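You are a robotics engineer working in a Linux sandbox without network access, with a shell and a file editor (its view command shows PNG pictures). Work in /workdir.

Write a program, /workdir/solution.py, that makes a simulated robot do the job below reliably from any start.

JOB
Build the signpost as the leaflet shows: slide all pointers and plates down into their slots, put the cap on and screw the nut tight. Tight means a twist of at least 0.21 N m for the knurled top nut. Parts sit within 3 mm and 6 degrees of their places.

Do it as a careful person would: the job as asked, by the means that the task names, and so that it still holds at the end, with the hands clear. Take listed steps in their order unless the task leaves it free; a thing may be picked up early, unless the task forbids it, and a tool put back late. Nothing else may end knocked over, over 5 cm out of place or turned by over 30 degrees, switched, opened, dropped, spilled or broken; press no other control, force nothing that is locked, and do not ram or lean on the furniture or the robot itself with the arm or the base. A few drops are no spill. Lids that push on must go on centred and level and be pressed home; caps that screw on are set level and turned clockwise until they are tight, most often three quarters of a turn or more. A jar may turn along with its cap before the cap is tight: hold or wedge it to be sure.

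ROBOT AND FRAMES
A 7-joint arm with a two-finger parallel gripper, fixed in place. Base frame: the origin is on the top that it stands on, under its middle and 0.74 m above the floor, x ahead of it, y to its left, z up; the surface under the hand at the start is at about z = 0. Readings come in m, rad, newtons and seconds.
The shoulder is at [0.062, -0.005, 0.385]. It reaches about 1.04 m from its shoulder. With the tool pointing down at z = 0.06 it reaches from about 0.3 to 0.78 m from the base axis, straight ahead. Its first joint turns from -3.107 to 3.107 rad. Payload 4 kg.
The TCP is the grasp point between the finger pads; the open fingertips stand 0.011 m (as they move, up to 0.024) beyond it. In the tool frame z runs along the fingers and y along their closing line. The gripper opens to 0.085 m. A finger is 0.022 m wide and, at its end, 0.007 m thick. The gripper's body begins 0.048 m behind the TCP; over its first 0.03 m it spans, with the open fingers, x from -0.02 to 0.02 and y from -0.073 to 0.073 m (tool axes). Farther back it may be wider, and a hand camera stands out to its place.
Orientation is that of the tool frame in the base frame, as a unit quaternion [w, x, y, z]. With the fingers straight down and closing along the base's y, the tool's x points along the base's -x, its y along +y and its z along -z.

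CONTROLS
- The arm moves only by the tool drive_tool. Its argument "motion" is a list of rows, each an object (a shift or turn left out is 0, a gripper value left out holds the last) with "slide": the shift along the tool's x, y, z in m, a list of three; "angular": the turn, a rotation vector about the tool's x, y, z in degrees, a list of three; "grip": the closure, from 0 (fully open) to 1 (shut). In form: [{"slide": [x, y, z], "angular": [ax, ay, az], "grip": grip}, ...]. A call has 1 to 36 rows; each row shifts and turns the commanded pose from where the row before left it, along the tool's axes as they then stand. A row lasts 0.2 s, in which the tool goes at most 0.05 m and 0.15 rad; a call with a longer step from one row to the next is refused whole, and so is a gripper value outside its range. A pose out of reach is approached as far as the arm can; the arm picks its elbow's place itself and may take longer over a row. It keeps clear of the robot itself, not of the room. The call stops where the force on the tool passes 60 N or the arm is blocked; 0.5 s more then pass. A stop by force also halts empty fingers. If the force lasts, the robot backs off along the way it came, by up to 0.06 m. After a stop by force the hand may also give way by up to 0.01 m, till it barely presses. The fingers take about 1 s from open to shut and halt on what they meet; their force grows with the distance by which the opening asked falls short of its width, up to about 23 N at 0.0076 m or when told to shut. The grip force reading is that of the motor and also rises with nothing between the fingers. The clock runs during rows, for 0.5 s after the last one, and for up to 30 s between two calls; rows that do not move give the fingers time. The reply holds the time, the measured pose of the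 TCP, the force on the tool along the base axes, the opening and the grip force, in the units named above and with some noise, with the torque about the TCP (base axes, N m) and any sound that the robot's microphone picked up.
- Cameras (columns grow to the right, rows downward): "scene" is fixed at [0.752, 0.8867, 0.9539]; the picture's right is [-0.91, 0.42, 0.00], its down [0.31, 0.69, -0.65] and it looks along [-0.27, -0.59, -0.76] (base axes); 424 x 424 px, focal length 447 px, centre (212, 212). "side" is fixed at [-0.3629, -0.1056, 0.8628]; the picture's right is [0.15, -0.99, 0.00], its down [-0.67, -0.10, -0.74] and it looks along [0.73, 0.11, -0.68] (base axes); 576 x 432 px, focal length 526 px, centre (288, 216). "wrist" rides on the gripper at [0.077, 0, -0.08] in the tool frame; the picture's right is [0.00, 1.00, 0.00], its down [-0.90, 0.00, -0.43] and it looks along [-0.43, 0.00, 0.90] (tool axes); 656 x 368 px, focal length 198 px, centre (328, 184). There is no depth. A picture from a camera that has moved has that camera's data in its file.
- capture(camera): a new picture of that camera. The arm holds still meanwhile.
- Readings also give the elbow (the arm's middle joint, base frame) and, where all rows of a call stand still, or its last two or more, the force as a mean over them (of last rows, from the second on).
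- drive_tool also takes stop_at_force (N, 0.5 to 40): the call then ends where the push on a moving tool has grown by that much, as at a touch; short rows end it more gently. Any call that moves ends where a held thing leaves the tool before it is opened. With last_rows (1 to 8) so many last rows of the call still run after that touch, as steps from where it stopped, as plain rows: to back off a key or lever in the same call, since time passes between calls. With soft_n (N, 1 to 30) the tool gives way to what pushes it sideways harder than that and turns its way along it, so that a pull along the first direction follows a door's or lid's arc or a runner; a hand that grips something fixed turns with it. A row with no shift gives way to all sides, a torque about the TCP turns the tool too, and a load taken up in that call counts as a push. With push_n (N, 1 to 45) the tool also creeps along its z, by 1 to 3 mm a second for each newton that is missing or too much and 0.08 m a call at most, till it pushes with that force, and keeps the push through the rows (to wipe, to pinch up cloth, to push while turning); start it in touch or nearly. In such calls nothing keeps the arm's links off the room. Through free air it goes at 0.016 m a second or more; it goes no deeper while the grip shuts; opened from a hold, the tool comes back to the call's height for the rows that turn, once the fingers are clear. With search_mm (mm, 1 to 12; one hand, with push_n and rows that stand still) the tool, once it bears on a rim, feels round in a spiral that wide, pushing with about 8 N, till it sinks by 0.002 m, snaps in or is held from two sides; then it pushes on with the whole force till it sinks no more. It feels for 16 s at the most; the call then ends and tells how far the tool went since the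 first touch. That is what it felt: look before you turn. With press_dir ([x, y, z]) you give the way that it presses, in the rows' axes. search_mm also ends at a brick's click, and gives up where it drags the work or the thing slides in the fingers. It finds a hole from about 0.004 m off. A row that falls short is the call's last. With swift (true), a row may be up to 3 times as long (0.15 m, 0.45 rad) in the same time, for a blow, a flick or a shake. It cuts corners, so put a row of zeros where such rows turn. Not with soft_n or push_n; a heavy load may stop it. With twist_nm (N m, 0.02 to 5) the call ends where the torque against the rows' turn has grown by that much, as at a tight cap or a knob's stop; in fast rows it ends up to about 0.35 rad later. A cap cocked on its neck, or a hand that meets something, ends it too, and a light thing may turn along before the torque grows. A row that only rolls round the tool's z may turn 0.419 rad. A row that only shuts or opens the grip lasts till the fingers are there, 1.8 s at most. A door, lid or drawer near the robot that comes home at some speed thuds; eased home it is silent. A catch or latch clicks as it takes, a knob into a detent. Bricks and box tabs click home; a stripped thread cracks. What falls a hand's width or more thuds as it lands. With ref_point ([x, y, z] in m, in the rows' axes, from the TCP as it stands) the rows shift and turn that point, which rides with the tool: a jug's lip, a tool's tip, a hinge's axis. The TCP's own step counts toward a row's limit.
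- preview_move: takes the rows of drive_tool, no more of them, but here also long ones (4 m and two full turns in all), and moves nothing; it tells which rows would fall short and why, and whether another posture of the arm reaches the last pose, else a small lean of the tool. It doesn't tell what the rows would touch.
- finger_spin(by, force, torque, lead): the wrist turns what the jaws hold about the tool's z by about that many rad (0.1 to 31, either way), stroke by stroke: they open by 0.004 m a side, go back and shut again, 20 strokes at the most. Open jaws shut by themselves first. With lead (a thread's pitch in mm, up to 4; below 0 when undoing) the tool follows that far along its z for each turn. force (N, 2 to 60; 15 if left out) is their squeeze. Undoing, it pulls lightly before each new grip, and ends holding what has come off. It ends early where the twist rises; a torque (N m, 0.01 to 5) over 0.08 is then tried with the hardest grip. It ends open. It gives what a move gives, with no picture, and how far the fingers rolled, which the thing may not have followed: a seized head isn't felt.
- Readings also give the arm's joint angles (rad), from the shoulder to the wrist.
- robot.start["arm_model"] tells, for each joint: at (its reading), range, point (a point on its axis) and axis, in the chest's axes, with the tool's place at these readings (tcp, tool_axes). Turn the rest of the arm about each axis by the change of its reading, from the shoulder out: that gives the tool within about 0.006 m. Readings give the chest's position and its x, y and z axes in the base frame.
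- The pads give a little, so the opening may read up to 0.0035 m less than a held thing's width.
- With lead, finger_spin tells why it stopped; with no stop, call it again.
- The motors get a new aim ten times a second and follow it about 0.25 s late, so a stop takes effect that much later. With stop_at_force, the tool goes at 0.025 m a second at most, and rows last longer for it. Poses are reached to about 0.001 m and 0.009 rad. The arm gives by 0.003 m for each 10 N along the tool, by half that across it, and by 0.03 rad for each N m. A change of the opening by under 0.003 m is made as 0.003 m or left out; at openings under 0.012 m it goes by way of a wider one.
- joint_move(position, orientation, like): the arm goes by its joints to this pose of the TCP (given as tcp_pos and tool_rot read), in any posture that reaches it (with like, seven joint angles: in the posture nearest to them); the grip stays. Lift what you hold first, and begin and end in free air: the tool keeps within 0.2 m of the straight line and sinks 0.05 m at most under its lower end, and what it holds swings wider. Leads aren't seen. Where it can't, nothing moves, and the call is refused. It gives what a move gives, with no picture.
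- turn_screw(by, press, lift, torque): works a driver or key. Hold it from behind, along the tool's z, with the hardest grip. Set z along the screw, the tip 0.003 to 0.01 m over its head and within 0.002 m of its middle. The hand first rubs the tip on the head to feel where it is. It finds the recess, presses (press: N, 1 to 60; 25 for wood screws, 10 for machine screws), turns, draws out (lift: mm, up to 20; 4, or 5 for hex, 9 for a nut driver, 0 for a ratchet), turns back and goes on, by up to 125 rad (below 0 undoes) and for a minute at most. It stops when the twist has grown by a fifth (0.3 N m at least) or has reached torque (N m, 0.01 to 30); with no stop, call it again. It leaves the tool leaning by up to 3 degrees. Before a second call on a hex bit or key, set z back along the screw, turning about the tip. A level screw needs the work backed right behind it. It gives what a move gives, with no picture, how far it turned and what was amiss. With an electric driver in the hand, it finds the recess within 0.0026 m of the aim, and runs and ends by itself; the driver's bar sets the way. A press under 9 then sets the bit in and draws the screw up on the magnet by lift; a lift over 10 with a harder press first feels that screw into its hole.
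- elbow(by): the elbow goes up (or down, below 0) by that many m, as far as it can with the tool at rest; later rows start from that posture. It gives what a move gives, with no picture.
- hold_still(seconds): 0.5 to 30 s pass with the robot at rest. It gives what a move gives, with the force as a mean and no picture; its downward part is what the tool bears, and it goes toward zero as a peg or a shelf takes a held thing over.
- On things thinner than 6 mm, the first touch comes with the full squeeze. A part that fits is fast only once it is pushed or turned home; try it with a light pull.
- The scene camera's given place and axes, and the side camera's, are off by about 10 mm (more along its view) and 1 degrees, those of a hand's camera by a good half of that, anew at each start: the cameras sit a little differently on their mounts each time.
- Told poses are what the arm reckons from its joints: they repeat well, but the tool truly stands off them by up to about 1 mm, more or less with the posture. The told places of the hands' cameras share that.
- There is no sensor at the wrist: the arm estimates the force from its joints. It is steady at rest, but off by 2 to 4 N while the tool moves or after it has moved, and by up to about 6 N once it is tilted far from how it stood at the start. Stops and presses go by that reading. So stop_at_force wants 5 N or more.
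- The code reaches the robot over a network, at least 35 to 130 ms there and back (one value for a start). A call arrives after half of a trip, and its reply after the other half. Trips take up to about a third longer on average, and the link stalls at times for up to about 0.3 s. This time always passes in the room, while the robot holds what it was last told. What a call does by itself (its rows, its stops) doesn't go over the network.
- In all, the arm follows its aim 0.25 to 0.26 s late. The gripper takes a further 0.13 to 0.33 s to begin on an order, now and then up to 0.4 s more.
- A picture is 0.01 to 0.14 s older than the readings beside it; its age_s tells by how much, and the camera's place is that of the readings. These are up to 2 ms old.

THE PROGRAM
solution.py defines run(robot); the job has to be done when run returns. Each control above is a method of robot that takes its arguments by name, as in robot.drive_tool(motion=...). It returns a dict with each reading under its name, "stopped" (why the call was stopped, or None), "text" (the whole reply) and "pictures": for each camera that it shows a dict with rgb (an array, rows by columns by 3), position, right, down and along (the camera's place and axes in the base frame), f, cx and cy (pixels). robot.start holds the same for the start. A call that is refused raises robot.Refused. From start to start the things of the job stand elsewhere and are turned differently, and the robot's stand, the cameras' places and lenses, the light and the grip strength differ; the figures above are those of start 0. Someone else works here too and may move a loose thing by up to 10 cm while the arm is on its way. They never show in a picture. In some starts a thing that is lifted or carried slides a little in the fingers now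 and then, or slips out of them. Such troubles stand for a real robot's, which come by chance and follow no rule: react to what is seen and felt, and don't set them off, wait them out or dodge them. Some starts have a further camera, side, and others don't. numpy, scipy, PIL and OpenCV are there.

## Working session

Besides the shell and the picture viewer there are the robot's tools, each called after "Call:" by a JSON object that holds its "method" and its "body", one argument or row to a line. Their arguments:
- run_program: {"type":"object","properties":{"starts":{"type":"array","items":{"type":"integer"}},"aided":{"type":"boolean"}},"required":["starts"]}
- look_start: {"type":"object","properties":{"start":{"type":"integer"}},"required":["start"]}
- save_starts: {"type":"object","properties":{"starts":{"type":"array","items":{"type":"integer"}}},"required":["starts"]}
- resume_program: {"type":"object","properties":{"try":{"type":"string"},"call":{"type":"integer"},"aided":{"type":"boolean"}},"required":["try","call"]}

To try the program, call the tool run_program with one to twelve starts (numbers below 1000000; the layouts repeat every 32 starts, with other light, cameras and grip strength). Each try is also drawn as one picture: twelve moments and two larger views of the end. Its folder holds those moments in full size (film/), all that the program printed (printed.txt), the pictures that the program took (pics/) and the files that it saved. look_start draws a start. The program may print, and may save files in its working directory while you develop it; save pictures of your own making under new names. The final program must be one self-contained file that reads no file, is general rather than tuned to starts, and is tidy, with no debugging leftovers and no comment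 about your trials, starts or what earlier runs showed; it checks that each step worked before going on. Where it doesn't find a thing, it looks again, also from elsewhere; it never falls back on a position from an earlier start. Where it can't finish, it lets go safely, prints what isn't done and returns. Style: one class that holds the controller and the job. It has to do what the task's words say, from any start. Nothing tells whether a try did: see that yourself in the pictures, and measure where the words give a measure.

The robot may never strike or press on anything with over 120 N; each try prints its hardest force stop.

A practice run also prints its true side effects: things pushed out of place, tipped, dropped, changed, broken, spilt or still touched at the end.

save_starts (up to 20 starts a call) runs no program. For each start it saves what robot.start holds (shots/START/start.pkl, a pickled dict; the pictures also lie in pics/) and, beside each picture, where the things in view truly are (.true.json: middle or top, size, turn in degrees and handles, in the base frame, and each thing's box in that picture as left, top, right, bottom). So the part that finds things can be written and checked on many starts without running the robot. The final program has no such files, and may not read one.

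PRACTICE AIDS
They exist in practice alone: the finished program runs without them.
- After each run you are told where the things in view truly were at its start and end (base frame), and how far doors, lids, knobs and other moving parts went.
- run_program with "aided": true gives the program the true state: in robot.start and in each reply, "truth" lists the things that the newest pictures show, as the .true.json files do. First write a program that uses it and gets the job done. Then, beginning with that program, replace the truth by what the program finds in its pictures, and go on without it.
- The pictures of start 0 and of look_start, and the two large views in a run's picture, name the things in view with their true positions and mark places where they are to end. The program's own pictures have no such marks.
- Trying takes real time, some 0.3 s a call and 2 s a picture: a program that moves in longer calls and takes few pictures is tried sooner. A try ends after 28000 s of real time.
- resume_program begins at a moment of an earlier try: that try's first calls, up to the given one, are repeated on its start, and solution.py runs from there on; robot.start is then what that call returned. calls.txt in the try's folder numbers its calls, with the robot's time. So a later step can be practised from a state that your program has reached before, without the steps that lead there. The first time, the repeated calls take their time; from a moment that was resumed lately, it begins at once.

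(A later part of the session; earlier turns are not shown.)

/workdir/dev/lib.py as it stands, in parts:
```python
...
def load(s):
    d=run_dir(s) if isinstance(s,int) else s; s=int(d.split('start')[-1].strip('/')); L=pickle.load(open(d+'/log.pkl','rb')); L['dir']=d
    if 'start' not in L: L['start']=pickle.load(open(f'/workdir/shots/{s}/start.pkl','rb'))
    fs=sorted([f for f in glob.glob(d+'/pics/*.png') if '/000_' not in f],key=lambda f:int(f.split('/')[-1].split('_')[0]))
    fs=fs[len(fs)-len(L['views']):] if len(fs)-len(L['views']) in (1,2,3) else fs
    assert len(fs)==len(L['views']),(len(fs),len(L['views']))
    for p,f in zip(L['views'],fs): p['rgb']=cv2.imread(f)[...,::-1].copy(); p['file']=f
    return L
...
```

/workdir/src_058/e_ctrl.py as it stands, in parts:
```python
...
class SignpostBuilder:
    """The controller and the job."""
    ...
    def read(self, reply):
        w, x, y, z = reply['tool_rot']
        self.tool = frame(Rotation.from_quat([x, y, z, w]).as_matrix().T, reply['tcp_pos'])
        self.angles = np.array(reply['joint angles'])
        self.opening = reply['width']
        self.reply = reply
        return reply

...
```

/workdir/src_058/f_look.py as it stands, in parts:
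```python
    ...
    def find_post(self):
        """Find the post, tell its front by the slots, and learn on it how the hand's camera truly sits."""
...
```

```bash
cd /workdir && sed -n 1,270p src/c_vision.py
```

```text
# ---------------------------------------------------------------- pictures

def make_view(picture):
    """A picture with its camera, and masks of the pixels that count and of those that may show the table."""
    rgb = picture['rgb'].astype(np.float32)
    pose = frame([picture['right'], picture['down'], picture['along']], picture['position'])
    return SimpleNamespace(rgb=rgb, pose=pose, focal=picture['f'], tool=None,
                           centre=np.array([picture['cx'] - 0.5, picture['cy'] - 0.5]),
                           clear=np.ones(rgb.shape[:2], np.float32), table=1, maps={})


def project(view, points):
    local = apply(inverse(view.pose), points)
    depth = local[..., 2:]
    return np.where(depth > 0.005, local[..., :2] / np.maximum(depth, 0.005) * view.focal + view.centre, -1e4)


def lookup(image, pixels):
    """The image's values at these pixels, zero outside it."""
    flat = pixels.reshape(-1, 2).astype(np.float32)
    padded = np.resize(flat, (len(flat) // 1024 + 1, 1024, 2))
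    values = cv2.remap(image, padded, None, cv2.INTER_LINEAR)
    return values.reshape(-1, *image.shape[2:])[:len(flat)].reshape(*pixels.shape[:-1], *image.shape[2:])


def paint(mask, view, point_sets, value):
    """Fill the outlines of convex point sets into a mask."""
    for points in point_sets:
        depth = apply(inverse(view.pose), points)[:, 2] - 0.01
        ahead, behind = points[depth > 0], points[depth <= 0]
        share = depth[depth > 0, None] / (depth[depth > 0, None] - depth[depth <= 0])
        cuts = ahead[:, None] + share[..., None] * (behind - ahead[:, None])
        if len(ahead):
            pixels = project(view, np.vstack([ahead, cuts.reshape(-1, 3)]))
            cv2.fillConvexPoly(mask, cv2.convexHull(np.round(pixels * 16).astype(np.int32)), value, shift=4)
    return mask


def tints(view):
    """Per pixel: redness, blueness and brightness (log ratios), measured against the table's wood."""
    if 'tints' not in view.maps:
        level = np.log(view.rgb + 8)
        red, green, blue = level.transpose(2, 0, 1)
        wood = level[(red > green + 0.1) & (green > blue + 0.15) & (view.clear * view.table > 0)]
        wood = wood if len(wood) > 500 else level.reshape(-1, 3)
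        red, green, blue = (level - np.median(wood[wood[:, 1] >= np.median(wood[:, 1])], axis=0)).transpose(2, 0, 1)
        view.maps['tints'] = np.dstack([red - green, blue - green, green])
    return view.maps['tints']


def ramp(value, low, high):
    return np.clip((value - low) / (high - low), 0, 1)


# Colours, as tests on a pixel's redness r, blueness b and brightness v.
COLOURS = {
    'green': lambda r, b, v: ramp(r + 0.4 * b, -0.15, -0.3) * ramp(b, 0.3, 0.15) * ramp(r, -0.1, -0.22),
    'blue': lambda r, b, v: ramp(b - r, 0.55, 0.85) * ramp(b, 0.35, 0.5) * ramp(r, 0.05, -0.1),
    'pink': lambda r, b, v: ramp(r, 0.08, 0.25) * ramp(b - 0.25 * r, 0.15, 0.3),
    'red': lambda r, b, v: ramp(r + 0.5 * b, 0.2, 0.38) * ramp(b - 0.25 * r, 0.22, 0.1) * ramp(b, -0.5, -0.35),
    'yellow': lambda r, b, v: ramp(b, -0.25, -0.5) * ramp(r + 0.3 * b, 0.08, -0.02) * ramp(r, -0.25, -0.15),
    'orange': lambda r, b, v: (ramp(b - 0.35 * ramp(v, -0.7, 0), -0.22, -0.45) * ramp(r + 0.25 * b, 0.1, 0.2)
                               * ramp(r + 0.5 * b, 0.5, 0.35)),
    'brown': lambda r, b, v: (ramp(r, -0.05, 0.03) * ramp(b, -0.5, -0.35) * ramp(r + 0.5 * b, 0.32, 0.22)
                              * ramp(v - r, -0.4, -1.1)),
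    'black': lambda r, b, v: ramp(v, -0.3, -0.55) * ramp(b - r, 0.15, 0.35) * ramp(b, 0.52, 0.42) * ramp(b, 0.05, 0.15),
    'white': lambda r, b, v: ramp(v, -0.75, -0.45) * ramp(b - r, 0.1, 0.25) * ramp(b - r, 0.8, 0.65) * ramp(r, 0.1, 0),
    'walnut': lambda r, b, v: ramp(r + 0.6 * b - 0.15 * v, 0.04, 0.17) * ramp(np.hypot(r - 0.1, b), 0.3, 0.2),
    'dark': lambda r, b, v: ramp(v, -0.2, -0.5) * ramp(b - r, 0.4, 0.6) * ramp(b - r, 1.25, 1.05),
    'grey': lambda r, b, v: ramp(v, -0.7, -0.4) * ramp(b - r, 0.2, 0.4)}


def shade(view, name):
    """How much each pixel looks like this colour, 0 to 1."""
    if name not in view.maps:
        like = COLOURS[name](*tints(view).transpose(2, 0, 1))
        if name == 'brown':                     # brown wood is all around, but only the pointer bears letters
            like = 0.5 * like + 2 * brown_lettering(view)
        view.maps[name] = (like * view.clear).astype(np.float32)
    return view.maps[name]


def brown_lettering(view):
    """How much each pixel looks like white print on a dark, warm ground."""
    red, blue, bright = cv2.GaussianBlur(tints(view), (0, 0), 0.7).transpose(2, 0, 1)
    disc = cv2.getStructuringElement(cv2.MORPH_ELLIPSE, (13, 13))
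    paler, brighter = (cv2.morphologyEx(level, cv2.MORPH_TOPHAT, disc) for level in (blue - red, bright))
    ground = cv2.morphologyEx(red, cv2.MORPH_CLOSE, disc)
    return (ramp(paler, 0.1, 0.3) * ramp(brighter, 0.15, 0.4) * ramp(bright - brighter, -0.35, -0.55)
            * ramp(ground, 0, 0.06) * ramp(ground, 0.45, 0.35) * ramp(blue - red, -0.15, 0.05))


def slopes(view):
    """The colour gradient's structure tensor (xx, xy, yy), squashed so that every clear edge counts alike."""
    if 'slopes' not in view.maps:
        smooth = cv2.GaussianBlur(np.sqrt(view.rgb), (0, 0), 1.0)
        dx, dy = (cv2.Sobel(smooth, -1, *order, scale=1 / 8) for order in ((1, 0), (0, 1)))
        tensor = np.dstack([(dx * dx).sum(2), (dx * dy).sum(2), (dy * dy).sum(2)])
        view.maps['slopes'] = tensor / (tensor[..., :1] + tensor[..., 2:] + 0.3) * view.clear[..., None]
    return view.maps['slopes']


def seen_edges(view, shape, pose, screens=()):
    """The shape's edge points that this view shows: in its own frame, as pixels, and the edges' normals."""
    eye = view.pose[:3, 3]
    if not len(shape.points):                   # a round shape has no edges but its outline
        pixels = project(view, apply(pose, shape.corners[0]))
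        ring = cv2.convexHull(pixels.astype(np.float32), returnPoints=False).ravel()
        ring = np.r_[ring, ring[0]]
        run = np.r_[0, np.linalg.norm(np.diff(pixels[ring], axis=0), axis=1).cumsum()]
        own = np.array([np.interp(np.arange(48) / 48 * run[-1], run, values) for values in shape.corners[0][ring].T]).T
        pixels = project(view, apply(pose, own))
        normals = unit(np.roll(pixels, 1, axis=0) - np.roll(pixels, -1, axis=0))[:, ::-1] * [1, -1]
        shown = lookup(view.clear, pixels) > 0.99
        return own[shown], pixels[shown], normals[shown]
    points = apply(pose, shape.points)
    pixels = project(view, points)
    along = project(view, points + shape.along @ pose[:3, :3].T * 1e-3) - pixels
    scale = view.focal * 1e-3 / np.linalg.norm(points - eye, axis=1)
    shown = (lookup(view.clear, pixels) > 0.99) & (np.linalg.norm(along, axis=1) > 0.1 * scale)
    for other, place in [(shape, pose), *screens]:
        shown &= ~blocked(other, place, eye, points, 0.997)
    return shape.points[shown], pixels[shown], unit(along[shown])[:, ::-1] * [1, -1]


def on_edge(view, pixels, normals):
    """How clearly the picture has an edge with these normals at these pixels (1 at best)."""
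    tensor, (nx, ny) = lookup(slopes(view), pixels), normals.T
    across = tensor[..., 0] * nx * nx + 2 * tensor[..., 1] * nx * ny + tensor[..., 2] * ny * ny
    return 1.5 * across - 0.5 * (tensor[..., 0] + tensor[..., 2])


def edge_match(view, shape, pose, poses, screens=()):
    """For poses near the given one: the share of the shape's edges that lie on edges of the picture."""
    own, _, normals = seen_edges(view, shape, pose, screens)
    if len(own) < 8:
        return np.zeros(len(poses))
    return on_edge(view, project(view, apply_each(poses, own)), normals).mean(1)


def explained(view, shape, pose):
    """How much of the picture's edges the shape accounts for at this pose, and in how many places it should."""
    _, pixels, normals = seen_edges(view, shape, pose)
    if not len(pixels):
        return 0, 1
    single = np.unique((pixels / 2).round(), axis=0, return_index=True)[1]
    return (on_edge(view, pixels[single], normals[single]) - 0.25).sum(), len(single)


def profiles(image, pixels, normals, offsets):
    """The image along each normal, smoothed a little along the edge."""
    sideways = normals[:, None, None, ::-1] * [1, -1] * np.array([-0.8, 0, 0.8])[:, None]
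    return lookup(image, pixels[:, None, None] + normals[:, None, None] * offsets[:, None, None] + sideways).mean(2)


def peak(strength, offsets, span):
    """Per row, the offset and the height of the strongest peak, with near ones preferred."""
    inner = strength[:, 1:-1]
    crest = (inner >= strength[:, :-2]) & (inner >= strength[:, 2:])
    best = (inner * crest * np.exp(-0.5 * (offsets[1:-1] / span) ** 2)).argmax(1) + 1
    before, at, after = (strength[np.arange(len(best)), best + k] for k in (-1, 0, 1))
    part = np.clip(0.5 * (before - after) / np.minimum(before - 2 * at + after, -1e-6), -1, 1)
    return offsets[best] + part * (offsets[1] - offsets[0]), at * crest.any(1)


def sharp_edges(view, shape, pose, span, screens=()):
    """Pair the shape's edge points with the picture's edges within span pixels: points, pixels, normals, weights."""
    own, pixels, normals = seen_edges(view, shape, pose, screens)
    offsets = np.arange(-span - 1, span + 1.01, 0.25)
    colours = profiles(view.rgb, pixels, normals, offsets)
    found, height = peak(np.linalg.norm(colours[:, 6:] - colours[:, :-6], axis=2), offsets[3:-3], span)
    return own, pixels + normals * found[:, None], normals, ramp(height, 5, 30)


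def misfit(view, pose, pairs):
    """The distances in pixels between the shape's edges at this pose and the edges they were paired with."""
    own, pixels, normals, _ = pairs
    return ((project(view, apply(pose, own)) - pixels) * normals).sum(1)


def adjust(errors, start, sigma, scale):
    """A few robust Gauss-Newton steps. errors(x) gives distances and their weights; x is held near 0 by sigma."""
    x = np.array(start, float)
    for _ in range(3):
        error, weight = errors(x)
        rates = np.array([(errors(x + 1e-6 * e)[0] - error) / 1e-6 for e in np.eye(len(x))])
        weight = weight / (1 + (error / scale) ** 2) ** 2 / (3 * scale) ** 2
        x -= np.linalg.solve((rates * weight) @ rates.T + np.diag(sigma ** -2.0),
                             rates @ (weight * error) + x / sigma ** 2)
    return x


def fit(shape, pose, views, sigma, spans, pair=sharp_edges, about=None, start=np.zeros(6)):
    """Move the shape onto its edges in the views. sigma says how far it may shift and turn in the frame 'about'."""
    about = pose if about is None else about
    rest = inverse(about) @ pose
    sigma, step = np.maximum(sigma, 1e-6), start
    for span in spans:
        pairs = [pair(view, shape, about @ nudge(step) @ rest, span) for view in views]
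        weights = np.concatenate([p[3] for p in pairs])

        def errors(x):
            moved = about @ nudge(x) @ rest
            return np.concatenate([misfit(v, moved, p) for v, p in zip(views, pairs)]), weights
        step = adjust(errors, step, sigma, 0.4 * span)
    return about @ nudge(step) @ rest


def grid_of(*ranges):
    """All combinations of values, from (half width, step) pairs."""
    axes = [np.arange(-round(half / step), round(half / step) + 1) * step for half, step in ranges]
    return np.stack(np.meshgrid(*axes, indexing='ij'), -1).reshape(-1, len(axes))


def post_in(view, guess, reach, headings):
    """The post's pose as this one view has it, and how well it matches."""
    best = (-1, guess)
    pixel = (view.pose[2, 3] - POST_TOP) / view.focal
    offsets = grid_of((reach, pixel), (reach, pixel))
    for degrees in headings:
        pose = guess @ turn('z', degrees)
        poses = np.tile(pose, (len(offsets), 1, 1))
        poses[:, :2, 3] += offsets
        match = edge_match(view, POST, pose, poses)
        best = max(best, (match.max(), poses[match.argmax()]), key=lambda b: b[0])
    return best[1], best[0]


def post_sites(views):
    """Places on the table that look like the post's dark foot under its bright top, best first."""
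    cell = 0.005
    ground = np.dstack(np.meshgrid(np.arange(-0.2, 0.85, cell), np.arange(-0.85, 0.85, cell)))
    radius = np.hypot(*np.meshgrid(*[np.arange(-20, 21) * cell] * 2))

    def ring(view, name, level, low, high):
        kernel = ((radius >= low) & (radius < high)).astype(np.float32)
        plan = lookup(shade(view, name), project(view, np.insert(ground, 2, level, axis=2)))
        return cv2.filter2D(plan, -1, kernel / kernel.sum())

    total = 0
    for view in views:
        foot = ring(view, 'dark', 0.008, 0.02, 0.05) - 1.5 * ring(view, 'dark', 0.008, 0.07, 0.09)
        top = ring(view, 'grey', POST_TOP, 0, 0.018) - ring(view, 'grey', POST_TOP, 0.03, 0.05)
        votes = np.clip(foot, 0, 1) * (0.3 + np.clip(cv2.dilate(top, np.ones((3, 3))), 0, 1))
        total = total + votes * 0.3 + cv2.dilate(votes, np.ones((9, 9))) ** 2
    total[np.linalg.norm(ground, axis=2) < 0.18] = 0
    sites = []
    for _ in range(4):
        cell_at = np.unravel_index(total.argmax(), total.shape)
        sites.append((ground[cell_at], total[cell_at]))
        total[np.linalg.norm(ground - ground[cell_at], axis=2) < 0.1] = 0
    return sites


def calibrate(views, mount, post, rough):
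    """From views all round the post: the camera's true pose on the hand, the post's, and how well they match.
    rough says that neither is known well enough yet to pair the post's edges with those of the pictures."""
    x, sigma = np.zeros(9), np.array([0.008, 0.008, 0.012, 0.01, 0.01, 0.01, 0.02, 0.02, 0.1])

    def post_at(x):
        for view in views:
            view.pose = view.tool @ mount @ nudge(x[:6])
        return post @ nudge([x[6], x[7], 0, 0, 0, x[8]])

    if rough:
        ways = [[post_in(view, post @ turn('z', side), 0.014, (-4, -2, 0, 2, 4)) for view in views]
                for side in (0, 90, 180, 270)]
        alone = [pose for pose, _ in max(ways, key=lambda way: sum(match for _, match in way))]
```

```bash
cd /workdir && sed -n 271,530p src/c_vision.py
```

```text
        post, top = alone[0], POST.points[POST.points[:, 2] > 0.1][::4]
        marks = [project(view, apply(pose, top)) for view, pose in zip(views, alone)]

        def mark_errors(x):
            points = apply(post_at(x), top)
            error = np.concatenate([(project(view, points) - mark).ravel() for view, mark in zip(views, marks)])
            return error, np.ones(len(error))
        for scale in (20, 5, 2):
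            x = adjust(mark_errors, x, sigma, scale)
    for span in (3, 3, 2, 1.5, 1.2, 1.2):
        pairs = [sharp_edges(view, POST, post_at(x), span) for view in views]
        weights = np.concatenate([p[3] for p in pairs])
        x = adjust(lambda x: (np.concatenate([misfit(view, post_at(x), p) for view, p in zip(views, pairs)]), weights),
                   x, sigma, 0.4 * span)
    pose = post_at(x)
    return mount @ nudge(x[:6]), pose, np.mean([edge_match(view, POST, pose, pose[None])[0] for view in views])


def surround(view, shape, pose):
    """Points, in the shape's frame, that this view shows just outside its outline."""
    own, _, normals = seen_edges(view, shape, pose)
    points, eye = apply(pose, own), view.pose[:3, 3]
    width = 0.002 + 2 * np.linalg.norm(points - eye, axis=1, keepdims=True) / view.focal
    both = np.vstack([points + side * width * (normals @ view.pose[:3, :2].T) for side in (1, -1)])
    return apply(inverse(pose), both[~blocked(shape, pose, eye, both, np.inf)])


def shown_size(view, shape, pose):
    """How large the view shows the shape: the root of its unhidden area in pixels."""
    pixels = project(view, apply(pose, shape.core))
    share = lookup(view.clear, pixels).mean()
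    if share < 0.3 or np.abs(pixels).max() > 3000:
        return 0
    area = cv2.contourArea(cv2.convexHull(pixels.astype(np.float32)))
    return share * np.sqrt(area + 0.5 * np.ptp(pixels, axis=0).max())


def best_views(views, shape, pose, count):
    sizes = [shown_size(view, shape, pose) for view in views]
    return [views[k] for k in np.argsort(sizes)[::-1][:count] if sizes[k] > 0]


def contrast(views, shape, colour, pose, poses):
    """For poses near the given one: how much more the shape has of the colour than its surround."""
    sums = np.zeros((2, 2, len(poses)))
    for view in views:
        weight = np.sqrt(shown_size(view, shape, pose))
        for side, points in enumerate((shape.core, surround(view, shape, pose))):
            if len(points):
                pixels = project(view, apply_each(poses, points))
                sums[side] += [weight * lookup(image, pixels).mean(1) for image in (shade(view, colour), view.clear)]
    inside, outside = sums[:, 0] / (sums[:, 1] + 0.3)
    return inside - outside


def likeness(views, shape, colour, pose):
    """How well the views show the shape at this pose, by its colour and by its edges (about 1 at best)."""
    if not views:
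        return 0
    edges = np.average([edge_match(view, shape, pose, pose[None])[0] for view in views],
                       weights=[shown_size(view, shape, pose) + 1e-6 for view in views])
    return 0.5 * (contrast(views, shape, colour, pose, pose[None])[0] + edges)


def climb(score, about, own, sigma, chance):
    """The step for which the pose about @ step @ own scores best, from ever narrower random steps."""
    mean, spread = np.zeros(6), np.array(sigma, float)
    for _ in range(8):
        steps = mean + spread * chance.normal(size=(150, 6))
        steps[0] = mean
        value = score(about @ nudge(mean) @ own, about @ nudges(steps) @ own) - 0.004 * ((steps / sigma) ** 2).sum(1)
        best = steps[np.argsort(value)[-15:]]
        mean, spread = best.mean(0), 0.7 * np.sqrt(((best - mean) ** 2).mean(0)) + 0.15 * spread
    return mean


def between_fingers(views, mount, name, grasped):
    """A held part's pose in the tool frame, given that in which it was grasped, and how well it matches. Between the
    pads it can only slide and pivot in their plane. The hand has moved between the views, so most of them share no
    edges but the part's."""
    kind = kind_of(name)
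    shape, pads = FINE.get(kind, KINDS[kind].shape), shift(z=0.008)
    views = [SimpleNamespace(**{**vars(view), 'pose': mount}) for view in views]
    tensors = np.array([slopes(view) for view in views])
    median = (tensors[..., :1] + tensors[..., 2:]).argsort(0)[(len(views) - 1) // 2]
    steady = SimpleNamespace(**{**vars(views[0]), 'maps': {'slopes': np.take_along_axis(tensors, median[None], 0)[0]}})
    own, sight = inverse(pads) @ grasped, unit((grasped[:3, 3] - mount[:3, 3]) * [1, 0, 1])
    band = grid_of((0.008, 0.0004)) * np.r_[np.cross([0, 1, 0], sight), 0, 0, 0]
    pivots = np.radians(np.r_[-26:0:2, -1, 0, 1, 2:27:2]) if kind != 'nut' else [0]
    cells = np.array([(0, 0, z, 0, pivot, 0) for z in np.arange(-0.006, 0.028, 0.003) for pivot in pivots])
    merits = np.concatenate([edge_match(steady, shape, pads @ nudge(cell) @ own, pads @ nudges(cell + band) @ own)
                             for cell in cells])
    steps, size, finds = (cells[:, None] + band).reshape(-1, 6), explained(steady, shape, grasped)[1], []
    for sigma, doubt in SLIPS if kind != 'nut' else SLIPS[:2]:
        left = merits - 0.01 * ((steps / sigma) ** 2).sum(1)
        for _ in range(4):
            start = steps[left.argmax()]
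            left[(np.abs(steps - start) < [0.002, 1, 0.004, 1, 0.04, 1]).all(1)] = -np.inf
            pose = fit(shape, grasped, views, sigma, (1.5, 1.2, 1.2), about=pads, start=start)
            unlikely = doubt + 0.01 * ((step_of(inverse(pads) @ pose @ inverse(own)) / sigma) ** 2).sum()
            finds.append((0.25 + explained(steady, shape, pose)[0] / size - unlikely, pose))
    return best_of(finds)


def sites(views, name, post, count):
    """Places and headings on the table where the views show the thing's colour in about its size, best first."""
    _, (length, width), levels, _ = KINDS[kind_of(name)]
    cell = 0.005
    ground = np.dstack(np.meshgrid(*[np.arange(-half, half, cell) for half in BENCH]))
    found = seen = 0
    for view in views:
        for level in levels:
            if level not in view.maps:
                view.maps[level] = project(view, apply(post, np.insert(ground, 2, level, axis=2))).astype(np.float32)
            found = found + lookup(shade(view, colour_of(name)), view.maps[level])
            seen = seen + lookup(view.clear, view.maps[level])
    plan = found / (seen + 0.5)
    reach = int((np.hypot(length, width) / 2 + 0.03) / cell)
    x, y = np.meshgrid(*[np.arange(-reach, reach + 1) * cell] * 2)
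    headings, votes = range(-20, 30, 10) if name == 'leaflet' else range(-90, 90, 10), []     # it faces the front
    for angle in np.radians(headings):
        out = np.maximum(np.abs(x * np.cos(angle) + y * np.sin(angle)) - length / 2,
                         np.abs(y * np.cos(angle) - x * np.sin(angle)) - width / 2)
        inner, outer = out < 0, (out > 0.012) & (out < 0.03)
        votes.append(cv2.filter2D(plan, -1, inner / inner.sum() - outer / outer.sum(), borderType=cv2.BORDER_CONSTANT))
    votes, found = np.array(votes), []
    for _ in range(count):
        k, row, column = np.unravel_index(votes.argmax(), votes.shape)
        if votes[k, row, column] < max(0.03, 0.25 * found[0][1] if found else 0):
            break
        found.append((post @ shift(*ground[row, column]) @ turn('z', headings[k]), votes[k, row, column]))
        votes[:, np.linalg.norm(ground - ground[row, column], axis=2) < 0.25 * length + 0.02] = 0
    return [site for site, _ in found]


def hole_shown(views, pose):
    """How clearly the views that face the nut's underside show a dark hole in it, each from -1 to 1."""
    marks, total = apply(pose, np.vstack([np.zeros(3), lathe([(7.5, 0)], 8)[0]])), 0
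    for view in views:
        facing = -unit(apply(inverse(pose), view.pose[:3, 3]))[2]
        middle, *ring = lookup(tints(view), project(view, marks))[:, 2]
        total += ramp(facing, 0.2, 0.5) * np.clip(4 * (min(ring) - middle), -1, 1)
    return total


def polish(views, name, pose):
    """The thing's pose on the edges near this pose, and its likeness there."""
    shape, _, _, rests = KINDS[kind_of(name)]
    near = best_views(views, shape, pose, 5)
    if not near:
        return 0, pose
    way = max(rests, key=lambda way: abs(0.01 + way.pose[2, :3] @ pose[2, :3]))
    sigma = np.r_[0.008, 0.008, way.sigma[0], [way.sigma[1:].max()] * 2, 0.1]
    pose = fit(shape, pose, near[:3], sigma, (4, 3, 2, 1.5), about=shift(*apply(pose, way.middle)))
    sunk = max(0, -0.003 - apply(pose, np.vstack(shape.corners))[:, 2].min())
    score = likeness(near, shape, colour_of(name), pose) - 25 * sunk - 0.03 * (way is not rests[0])
    return score + (0.15 * hole_shown(near, pose) / len(near) if shape is NUT else 0), pose


def place_at(views, name, site, chance):
    """The thing's likeliest pose near a site, and its likeness there."""
    shape, (length, width), _, rests = KINDS[kind_of(name)]
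    colour, tries = colour_of(name), []
    for way, degrees in [(way, degrees) for way in rests for degrees in way.headings]:
        about = site @ turn('z', degrees) @ shift(*apply(way.pose, way.middle))
        own = inverse(about) @ site @ turn('z', degrees) @ way.pose
        near = best_views(views, shape, about @ own, 5)
        if near:
            sigma = np.r_[0.006 + 0.08 * length, 0.008 + 0.3 * width, way.sigma, 0.08 + (0.003 + 0.1 * width) / length]
            step = climb(lambda pose, poses: contrast(near, shape, colour, pose, poses), about, own, sigma, chance)
            tries += [polish(near, name, about @ nudge(step) @ turn('z', off) @ own) for off in (0, -8, 8)]
    score, pose = best_of(tries)
    if pose is not None and shape is NUT:
        others = [turn('z', degrees) @ way.pose for way in rests for degrees in way.headings]
        return best_of(tries + [polish(views, name, shift(*middle_of(name, pose)[:2]) @ other) for other in others])
    if pose is None or kind_of(name) not in ALIKE:
        return score, pose
    tries = [polish(views, name, pose @ other) for other in ALIKE[kind_of(name)]]
    near = best_views(views, shape, pose, 3)
    edges = np.array([sum(explained(view, FINE[kind_of(name)], pose)[0] for view in near) for _, pose in tries])
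    return tries[np.argmax([score for score, _ in tries] + 0.3 * edges / max(edges.max(), 1))]


def propped(views, name, pose, chance):
    """The part's likeliest pose near this one if it leans or lies on something, and its likeness there."""
    shape, (length, _), _, _ = KINDS[kind_of(name)]
    near, middle, tries = best_views(views, shape, pose, 3), shift(*middle_of(name, pose)), []
    about = shift(z=0.008) @ middle @ turn('z', heading(pose) * (shape is POINTER))
    pitch = min(1, 0.07 / length)               # a long thing slopes less along its length

    def score(pose, poses):
        edges = np.mean([edge_match(view, shape, pose, poses) for view in near], 0)
        return contrast(near, shape, colour_of(name), pose, poses) + edges
    for side, tilt in product(np.radians(range(0, 360, 45)), (0.25, 0.7)) if near else ():
        own = spin(tilt * np.array([np.cos(side), pitch * np.sin(side), 0])) @ inverse(about) @ shift(z=0.008) @ pose
        step = climb(score, about, own, np.array([0.005, 0.005, 0.007, 0.2, 0.2 * pitch, 0.25 * pitch]), chance)
        tries.append(polish(near, name, about @ nudge(step) @ own))
    return best_of(tries)


def best_of(finds):
    return max(finds, key=lambda found: found[0], default=(0, None))


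def without(views, shape, pose, outside=False):
    """The views with this shape blanked out, or all that lies outside it."""
    cut = []
    for view in views:
        mask = paint(np.zeros(view.clear.shape, np.uint8), view, [apply(pose, c) for c in shape.corners], 1)
        keep = 1 - cv2.dilate(1 - mask if outside else mask, np.ones((3, 3)))
        tints(view)
        maps = {key: image for key, image in view.maps.items() if key == 'tints' or not isinstance(key, str)}
        cut.append(SimpleNamespace(**{**vars(view), 'clear': view.clear * keep, 'maps': maps}))
    return cut


def legibility(views, name, pose):
    """For each view that shows a pointer at this pose: how well its words match the right way up and upside down."""
    words = np.zeros((60, 520), np.uint8)
    cv2.putText(words, WORDS[name], (10, 40), cv2.FONT_HERSHEY_SIMPLEX, 1.2, 255, 4, cv2.LINE_AA)
    left, _, width, _ = cv2.boundingRect(words)
    patterns = [cv2.GaussianBlur(cv2.resize(words[:, left:left + width].astype(np.float32), size,
                                            interpolation=cv2.INTER_AREA), (0, 0), 2)
                for size in product((276, 284, 292), (46, 53, 60))]
    matches = [(0, 0)]
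    for view in best_views(views, POINTER, pose, 3):
        side = 1 if apply(inverse(pose), view.pose[:3, 3])[1] > 0 else -1
        x, z = np.meshgrid(np.arange(25, 188, 0.5)[::-side], np.arange(18, -18, -0.5))
        pixels = project(view, apply(pose, np.dstack([x, np.full(x.shape, 2 * side), z]) / 1000))
        face = lookup(view.rgb, pixels)[..., 1]
        ink = (face - np.median(face)) * lookup(view.clear, pixels) * (-1 if name == 'yellow pointer' else 1)
        matches.append([max(cv2.matchTemplate(ink[::way, ::way].copy(), pattern, cv2.TM_CCOEFF_NORMED).max()
                            for pattern in patterns) for way in (1, -1)])
    return np.array(matches)


def recess_lead(view, pose):
    """How much better a view from close by shows the cap's recess and hole at this pose than with it turned over."""
    eye = apply(inverse(pose), view.pose[:3, 3])
    this_way, other_way = (explained(view, CAP_MARKS, way)[0] for way in (pose, turned_over('post cap', pose)))
    return (this_way - other_way) * ramp(abs(unit(eye)[2]), 0.2, 0.5) * (np.linalg.norm(eye) < 0.33)


def top_heaviness(views, pose):
    """How much bolder the house name plate's top line is than its bottom line, as far as the views show its face."""
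    y, z = np.meshgrid(np.arange(-26, 26, 0.5), np.arange(15, 27))
    lead = 0
    for view in best_views(views, PLATE, pose, 3):
        if unit(apply(inverse(pose), view.pose[:3, 3]))[0] > 0.3:
            lines = [np.dstack([np.full(y.shape, 11), y, way * z]) / 1000 for way in (1, -1)]
            pixels = project(view, apply(pose, lines))
            top, bottom = lookup(tints(view), pixels)[..., 2].std(2).mean(1)
            lead += (top - bottom) * (lookup(view.clear, pixels).min() > 0.99)
    return lead
```

```bash
cd /workdir && ls runs/059_start134/pics | head -8; ls runs/059_start134/pics | wc -l; cat runs/059_start134/pics/$(ls runs/059_start134/pics | grep json | sed -n 30p); echo; ls runs/059_start134/film; sed -n 1,60p runs/059_start141/calls.txt | tr '\n' ';'; cat tools.py; cat dev/show.py
```

```text
000_scene.json
000_scene.png
000_side.json
000_side.png
000_wrist.json
000_wrist.png
001_scene.json
001_scene.png
1490
{"position": [0.3164, 0.1492, 0.4084], "right": [-0.3368, -0.9416, -0.0008], "down": [-0.8233, 0.294, 0.4855], "along": [-0.4569, 0.1642, -0.8742], "f": 198.1, "cx": 328.0, "cy": 184.0, "age_s": 0.09}
00_0s.png
01_113s.png
02_287s.png
03_578s.png
04_998s.png
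05_1379s.png
06_2106s.png
07_2896s.png
08_3567s.png
09_4169s.png
10_5126s.png
11_5685s.png
1 0.1 s capture;2 0.1 s capture;3 4.4 s joint_move;4 5.4 s drive_tool;5 5.5 s capture;6 5.5 s capture;7 8.7 s joint_move;8 9.7 s drive_tool;9 9.8 s capture;10 9.8 s capture;11 15.7 s joint_move;12 15.7 s capture;13 18.0 s joint_move;14 18.1 s capture;15 30.2 s joint_move;16 30.2 s capture;17 35.7 s joint_move;18 35.8 s capture;19 41.0 s joint_move;20 41.0 s capture;21 42.8 s joint_move;22 42.9 s capture;23 46.8 s joint_move;24 46.8 s capture;25 49.1 s joint_move;26 49.1 s capture;27 52.7 s joint_move;28 55.4 s joint_move;29 55.5 s capture;30 57.6 s joint_move;31 57.7 s capture;32 89.5 s joint_move;33 92.3 s joint_move;34 95.0 s joint_move;35 95.0 s capture;36 99.4 s joint_move;37 99.5 s capture;38 104.4 s joint_move;39 104.5 s capture;40 107.0 s joint_move;41 107.1 s capture;42 112.4 s joint_move;43 112.4 s capture;44 117.8 s joint_move;45 117.9 s capture;46 122.0 s joint_move;47 122.0 s capture;48 130.0 s joint_move;49 132.6 s joint_move;50 135.3 s joint_move;51 136.9 s joint_move;52 137.0 s capture;53 143.2 s joint_move;54 143.3 s capture;55 147.5 s drive_tool;56 150.3 s joint_move;57 150.4 s capture;58 151.8 s drive_tool;59 154.5 s drive_tool;60 156.1 s drive_tool;import cv2, numpy as np, json, pickle, glob
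def mosaic(ims, cols, scale=1):
    ims=[cv2.resize(i,None,fx=scale,fy=scale,interpolation=cv2.INTER_CUBIC) for i in ims]
    h=max(i.shape[0] for i in ims); w=max(i.shape[1] for i in ims)
    rows=(len(ims)+cols-1)//cols
    out=np.zeros((rows*h,cols*w,3),np.uint8)
    for k,i in enumerate(ims):
        out[(k//cols)*h:(k//cols)*h+i.shape[0],(k%cols)*w:(k%cols)*w+i.shape[1]]=i
    return out
exec(open('/workdir/dev/lib.py').read())
def sheet(ims,cols,out):
    h=max(i.shape[0] for i in ims); w=max(i.shape[1] for i in ims)
    S=np.zeros((h*((len(ims)+cols-1)//cols),w*cols,3),np.uint8)
    for k,i in enumerate(ims): S[k//cols*h:k//cols*h+i.shape[0],k%cols*w:k%cols*w+i.shape[1]]=i
    cv2.imwrite(out,S)
def show(run,ns,name=None,out='/workdir/v.png',cols=2,scale=1):
    L=load('/workdir/runs/'+run); ims=[]
    for n in ns:
        v=pic(L,n); b=state(L,n-1); items=[(KINDS[kind_of(name)][0],b.things[name])] if name in b.things else []
        im=overlay(v,items,None,scale); cv2.putText(im,str(n),(5,20),0,.7,(0,0,255),2); ims.append(im)
    sheet(ims,cols,out)
def caps(run,a,b):
    L=pickle.load(open('/workdir/runs/'+run+'/log.pkl','rb')); return [p['n'] for p in L['views'] if a<=p['n']<=b]
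def crops(L,ns,name,half=70,scale=2,shade_of=None,fitted=True):
    ims=[]
    for n in ns:
        p=[p for p in L['views'] if p['n']==n][0]; b=state(L,n); L['mount']=b.mount; v=wrist_view(L,p)
        t=[t for t in p['truth'] or [] if t['name']==name]
        if not t: continue
        c=project(v,np.array(t[0]['centre'])).astype(int); c=np.clip(c,half,[656-half,368-half]); bx=(c[0]-half,c[1]-half,c[0]+half,c[1]+half)
        im=overlay(v,[(KINDS[kind_of(name)][0],b.things[name])] if fitted and name in b.things else [],bx,scale); cv2.putText(im,str(n),(5,20),0,.6,(0,0,255),2); ims.append(im)
        if shade_of:
            m=shade(v,shade_of)[bx[1]:bx[3],bx[0]:bx[2]]; ims.append(cv2.cvtColor(cv2.resize((m*255).clip(0,255).astype(np.uint8),None,fx=scale,fy=scale),cv2.COLOR_GRAY2BGR))
            print(n,np.median(tints(v)[c[1]-6:c[1]+6,c[0]-12:c[0]+12].reshape(-1,3),0).round(2))
    return ims
```

View /workdir/runs/059_start141/film.png

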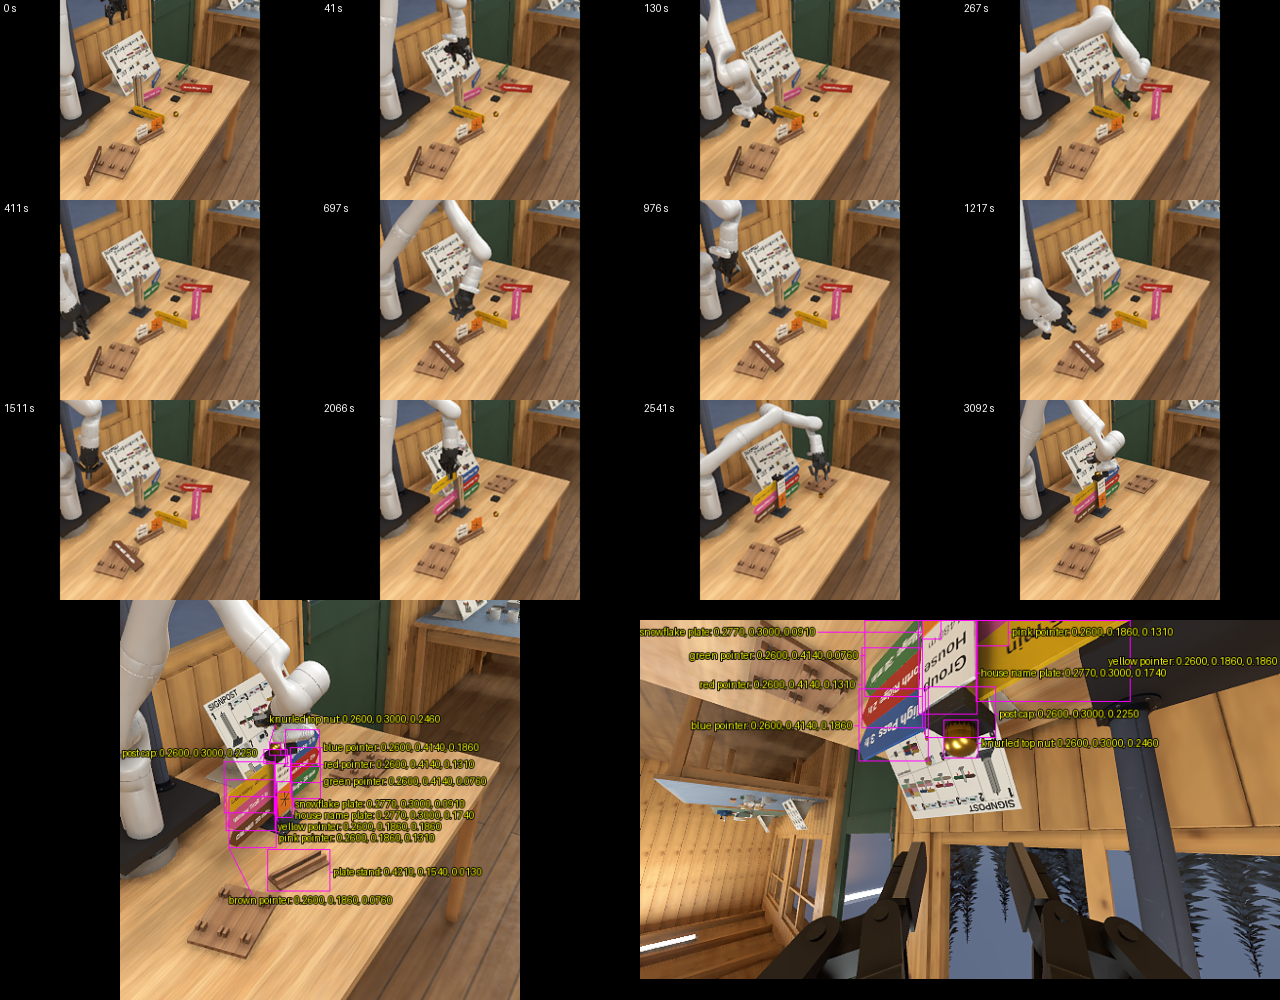

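```bash
cd /workdir && awk '{printf "%s:%s:%s ", $1,int($2),substr($4,1,1)} NR%20==0{print ""}' runs/059_start141/calls.txt | head -24; grep -l "robot's body" runs/*/notes.txt runs/*/printed.txt 2>/dev/null; grep -h "blocked" runs/*/notes.txt | grep STOPPED | sed 's/.*STOPPED//' | sort | uniq -c
```

```text
1:0:c 2:0:c 3:4:j 4:5:d 5:5:c 6:5:c 7:8:j 8:9:d 9:9:c 10:9:c 11:15:j 12:15:c 13:18:j 14:18:c 15:30:j 16:30:c 17:35:j 18:35:c 19:41:j 20:41:c 
21:42:j 22:42:c 23:46:j 24:46:c 25:49:j 26:49:c 27:52:j 28:55:j 29:55:c 30:57:j 31:57:c 32:89:j 33:92:j 34:95:j 35:95:c 36:99:j 37:99:c 38:104:j 39:104:c 40:107:j 
41:107:c 42:112:j 43:112:c 44:117:j 45:117:c 46:122:j 47:122:c 48:130:j 49:132:j 50:135:j 51:136:j 52:137:c 53:143:j 54:143:c 55:147:d 56:150:j 57:150:c 58:151:d 59:154:d 60:156:d 
61:158:d 62:163:j 63:165:d 64:170:j 65:170:c 66:174:j 67:174:c 68:178:d 69:180:j 70:180:c 71:182:d 72:184:d 73:186:d 74:188:d 75:194:j 76:198:j 77:203:j 78:203:c 79:204:d 80:204:c 
81:205:d 82:205:c 83:207:d 84:210:d 85:212:d 86:213:d 87:215:d 88:224:j 89:227:j 90:227:c 91:231:j 92:235:j 93:235:c 94:239:d 95:243:j 96:244:j 97:244:c 98:245:d 99:248:d 100:249:d 
101:252:d 102:258:j 103:260:j 104:260:c 105:261:d 106:261:c 107:262:d 108:262:c 109:263:d 110:267:d 111:269:d 112:270:d 113:272:d 114:276:j 115:276:c 116:279:j 117:281:j 118:281:c 119:285:d 120:290:j 
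121:295:j 122:295:c 123:296:d 124:299:d 125:300:d 126:303:d 127:306:j 128:307:j 129:308:c 130:309:d 131:309:c 132:310:d 133:310:c 134:311:d 135:313:j 136:313:c 137:314:d 138:314:c 139:315:d 140:315:c 
141:316:d 142:317:d 143:317:d 144:318:d 145:319:d 146:324:d 147:325:d 148:327:d 149:328:j 150:332:j 151:332:c 152:333:d 153:337:j 154:339:j 155:343:d 156:345:d 157:347:j 158:350:j 159:351:j 160:351:c 
161:358:j 162:358:c 163:362:j 164:362:c 165:365:d 166:368:j 167:368:c 168:369:d 169:372:d 170:373:d 171:375:d 172:378:j 173:380:j 174:381:j 175:381:c 176:382:d 177:383:c 178:385:d 179:385:c 180:386:d 
181:390:d 182:392:d 183:393:d 184:395:d 185:404:j 186:404:c 187:407:j 188:407:c 189:411:d 190:413:j 191:413:c 192:415:d 193:417:d 194:419:d 195:421:d 196:423:j 197:425:d 198:434:j 199:434:c 200:436:j 
201:438:j 202:438:c 203:444:j 204:445:c 205:447:j 206:447:c 207:449:j 208:451:j 209:452:c 210:455:j 211:455:c 212:467:j 213:469:j 214:470:c 215:473:j 216:473:c 217:479:j 218:479:c 219:483:j 220:483:c 
221:486:j 222:488:j 223:488:c 224:491:j 225:491:c 226:502:j 227:505:j 228:505:c 229:509:j 230:509:c 231:516:j 232:516:c 233:519:j 234:519:c 235:522:j 236:524:j 237:524:c 238:526:j 239:526:c 240:539:j 
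241:541:j 242:541:c 243:545:j 244:545:c 245:554:j 246:554:c 247:557:j 248:557:c 249:559:j 250:562:j 251:562:c 252:564:j 253:564:c 254:577:j 255:582:j 256:584:j 257:584:c 258:586:j 259:586:c 260:593:j 
261:596:j 262:597:j 263:597:c 264:599:j 265:599:c 266:602:j 267:604:j 268:604:c 269:605:j 270:605:c 271:621:j 272:621:c 273:624:j 274:626:j 275:626:c 276:632:d 277:640:j 278:641:c 279:643:j 280:643:c 
281:645:j 282:648:j 283:648:c 284:650:j 285:650:c 286:659:j 287:659:c 288:662:j 289:664:j 290:664:c 291:672:j 292:672:c 293:674:j 294:674:c 295:677:j 296:680:j 297:680:c 298:683:j 299:683:c 300:696:j 
301:696:c 302:699:j 303:702:j 304:702:c 305:708:j 306:708:c 307:713:j 308:713:c 309:716:j 310:719:j 311:719:c 312:721:j 313:721:c 314:734:j 315:737:j 316:737:c 317:739:j 318:742:j 319:742:c 320:750:j 
321:750:c 322:753:j 323:753:c 324:755:j 325:758:j 326:758:c 327:760:j 328:760:c 329:775:j 330:778:j 331:778:c 332:782:j 333:782:c 334:789:j 335:792:j 336:793:j 337:793:c 338:795:j 339:795:c 340:797:j 
341:800:j 342:800:c 343:802:j 344:802:c 345:817:j 346:817:c 347:820:j 348:823:j 349:823:c 350:829:j 351:831:j 352:831:c 353:833:j 354:833:c 355:836:j 356:838:j 357:838:c 358:840:j 359:840:c 360:853:d 
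361:861:j 362:861:c 363:863:j 364:863:c 365:866:j 366:868:j 367:868:c 368:870:j 369:871:c 370:880:j 371:882:j 372:882:c 373:885:j 374:888:j 375:888:c 376:896:j 377:896:c 378:899:j 379:899:c 380:902:j 
381:904:j 382:904:c 383:906:j 384:906:c 385:919:j 386:922:j 387:922:c 388:924:j 389:927:j 390:927:c 391:935:j 392:935:c 393:937:j 394:937:c 395:940:j 396:943:j 397:943:c 398:945:j 399:945:c 400:959:j 
401:962:j 402:962:c 403:964:j 404:967:j 405:967:c 406:975:j 407:975:c 408:977:j 409:977:c 410:980:j 411:983:j 412:983:c 413:985:j 414:985:c 415:1000:j 416:1000:c 417:1003:j 418:1005:j 419:1005:c 420:1013:j 
421:1013:c 422:1015:j 423:1016:c 424:1019:j 425:1021:j 426:1021:c 427:1023:j 428:1023:c 429:1037:j 430:1040:j 431:1040:c 432:1043:j 433:1045:j 434:1045:c 435:1058:j 436:1058:c 437:1059:j 438:1060:c 439:1063:j 440:1065:j 
441:1065:c 442:1067:j 443:1067:c 444:1079:d 445:1087:j 446:1087:c 447:1090:j 448:1090:c 449:1093:j 450:1095:j 451:1095:c 452:1097:j 453:1097:c 454:1105:j 455:1105:c 456:1108:j 457:1111:j 458:1111:c 459:1116:j 460:1119:j 
461:1119:c 462:1121:j 463:1124:j 464:1124:c 465:1133:j 466:1135:j 467:1135:c 468:1138:j 469:1140:j 470:1140:c 471:1149:j 472:1152:j 473:1152:c 474:1154:j 475:1157:j 476:1157:c 477:1166:j 478:1168:j 479:1168:c 480:1171:j 
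runs/059_start141/printed.txt
      1  the arm was blocked (hand on something outside); the commanded pose is now the measured one
```

Call:
{"method": "save_starts", "body": {
  "starts": [141,134,140]
}}

```text
shots/141: start.pkl, pics/000_scene.true.json, pics/000_wrist.true.json, pics/000_side.true.json
shots/134: start.pkl, pics/000_scene.true.json, pics/000_wrist.true.json, pics/000_side.true.json
shots/140: start.pkl, pics/000_scene.true.json, pics/000_wrist.true.json, pics/000_side.true.json
```

```bash
cd /workdir && cat > tmp/b141.py <<'E'
exec(open('/workdir/dev/lib.py').read())
S=pickle.load(open('shots/141/start.pkl','rb'))
print({k:v for k,v in S.items() if k not in('pictures','truth','text','arm_model')})
import json
for f in sorted(glob.glob('runs/059_start141/pics/00[0-9]_wrist.json')): print(f,json.load(open(f))['position'])
class R:
    start=S; Refused=ValueError
    def capture(s,camera): return {'pictures':S['pictures']}
    def joint_move(s,**k): print('JM',np.round(k['position'],3),np.round(k['like'],2)); raise SystemExit
    def drive_tool(s,**k): print('DT',k); raise SystemExit
b=SignpostBuilder(R())
b.find_post()
E
python tmp/b141.py
```

```text
{'stopped': None, 'clock': 0.0, 'tcp_pos': [0.1114, 0.3593, 0.4863], 'tool_rot': [0.0, 0.0, 1.0, 0.0], 'force': [0.0, 0.0, 0.0], 'ft_torque': [0.0, 0.0, 0.0], 'width': 0.0851, 'gripper_force': 0.0, 'joint angles': [1.408, 0.117, -0.021, 1.477, 0.002, 1.55, 1.712], 'elbow': [0.073, 0.048, 0.8031], 'chest position': [-0.0002, -0.0002, 0.3849], 'chest axes': [[1.0, 0.0, 0.0], [0.0, 1.0, 0.0], [0.0, 0.0, 1.0]]}
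runs/059_start141/pics/000_wrist.json [0.0353, 0.3597, 0.5658]
runs/059_start141/pics/002_wrist.json [0.0351, 0.3596, 0.5658]
runs/059_start141/pics/007_wrist.json [0.0925, 0.4304, 0.5687]
JM [0.111 0.359 0.486] [ 1.41  0.12 -0.02  1.48  0.    1.55 -0.03]
```

```bash
cd /workdir && for f in $(ls runs/059_start141/pics | grep json | head -14); do echo $f $(cat runs/059_start141/pics/$f | cut -c1-170); done; cat shots/141/pics/000_side.json; python - <<'E'
import cv2,numpy as np
a=cv2.imread('/workdir/shots/141/pics/000_side.png');b=cv2.imread('/workdir/shots/141/pics/000_scene.png');c=cv2.imread('/workdir/shots/141/pics/000_wrist.png')
S=np.zeros((432+368,1000,3),np.uint8);S[:432,:576]=a;S[:424,576:]=b;S[432:,:656]=c
cv2.imwrite('/workdir/v.png',S)
E
```

```text
000_scene.json {"position": [1.0383, -0.7171, 0.9562], "right": [0.8527, 0.5224, 0.0], "down": [0.2945, -0.4807, -0.826], "along": [-0.4315, 0.7043, -0.5637], "f": 582.5, "cx": 212.0, "
000_side.json {"position": [0.685, 1.5165, 0.9554], "right": [-0.9541, 0.2994, 0.0], "down": [0.1699, 0.5414, -0.8234], "along": [-0.2465, -0.7857, -0.5674], "f": 593.5, "cx": 288.0, "
000_wrist.json {"position": [0.0353, 0.3597, 0.5658], "right": [0.0006, 1.0, -0.0013], "down": [0.9025, 0.0, 0.4309], "along": [0.4309, -0.0014, -0.9025], "f": 198.1, "cx": 328.0, "cy":
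001_scene.json {"position": [1.0383, -0.7171, 0.9562], "right": [0.8527, 0.5224, 0.0], "down": [0.2945, -0.4807, -0.826], "along": [-0.4315, 0.7043, -0.5637], "f": 582.5, "cx": 212.0, "
002_wrist.json {"position": [0.0351, 0.3596, 0.5658], "right": [0.0007, 1.0, -0.0015], "down": [0.9026, 0.0, 0.4305], "along": [0.4305, -0.0016, -0.9026], "f": 198.1, "cx": 328.0, "cy":
006_scene.json {"position": [1.0383, -0.7171, 0.9562], "right": [0.8527, 0.5224, 0.0], "down": [0.2945, -0.4807, -0.826], "along": [-0.4315, 0.7043, -0.5637], "f": 582.5, "cx": 212.0, "
007_wrist.json {"position": [0.0925, 0.4304, 0.5687], "right": [0.9522, 0.3054, -0.0042], "down": [0.277, -0.8578, 0.4329], "along": [0.1286, -0.4134, -0.9014], "f": 198.1, "cx": 328.0,
010_scene.json {"position": [1.0383, -0.7171, 0.9562], "right": [0.8527, 0.5224, 0.0], "down": [0.2945, -0.4807, -0.826], "along": [-0.4315, 0.7043, -0.5637], "f": 582.5, "cx": 212.0, "
011_wrist.json {"position": [0.148, 0.4268, 0.5717], "right": [0.926, -0.3775, -0.0021], "down": [-0.3385, -0.833, 0.4376], "along": [-0.1669, -0.4045, -0.8991], "f": 198.1, "cx": 328.0
014_wrist.json {"position": [0.0441, 0.3715, 0.5719], "right": [0.2121, 0.9772, -0.0083], "down": [0.8842, -0.1882, 0.4276], "along": [0.4163, -0.0981, -0.904], "f": 198.1, "cx": 328.0,
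016_wrist.json {"position": [0.2128, 0.32, 0.4195], "right": [0.34, 0.9405, -0.0041], "down": [0.85, -0.3054, 0.429], "along": [0.4022, -0.1492, -0.9033], "f": 198.1, "cx": 328.0, "cy":
019_wrist.json {"position": [0.2762, 0.3591, 0.3843], "right": [0.9855, -0.1698, -0.001], "down": [-0.1526, -0.8881, 0.4336], "along": [-0.0745, -0.4272, -0.9011], "f": 198.1, "cx": 328
022_wrist.json {"position": [0.3222, 0.2929, 0.3845], "right": [-0.1725, -0.985, -0.0015], "down": [-0.8892, 0.1551, 0.4304], "along": [-0.4237, 0.0756, -0.9026], "f": 198.1, "cx": 328.
025_wrist.json {"position": [0.2565, 0.2473, 0.3843], "right": [-0.9848, 0.1738, -0.0034], "down": [0.1555, 0.8901, 0.4284], "along": [0.0776, 0.4214, -0.9036], "f": 198.1, "cx": 328.0,
{"position": [0.685, 1.5165, 0.9554], "right": [-0.9541, 0.2994, 0.0], "down": [0.1699, 0.5414, -0.8234], "along": [-0.2465, -0.7857, -0.5674], "f": 593.5, "cx": 288.0, "cy": 216.0, "age_s": 0.099}
```

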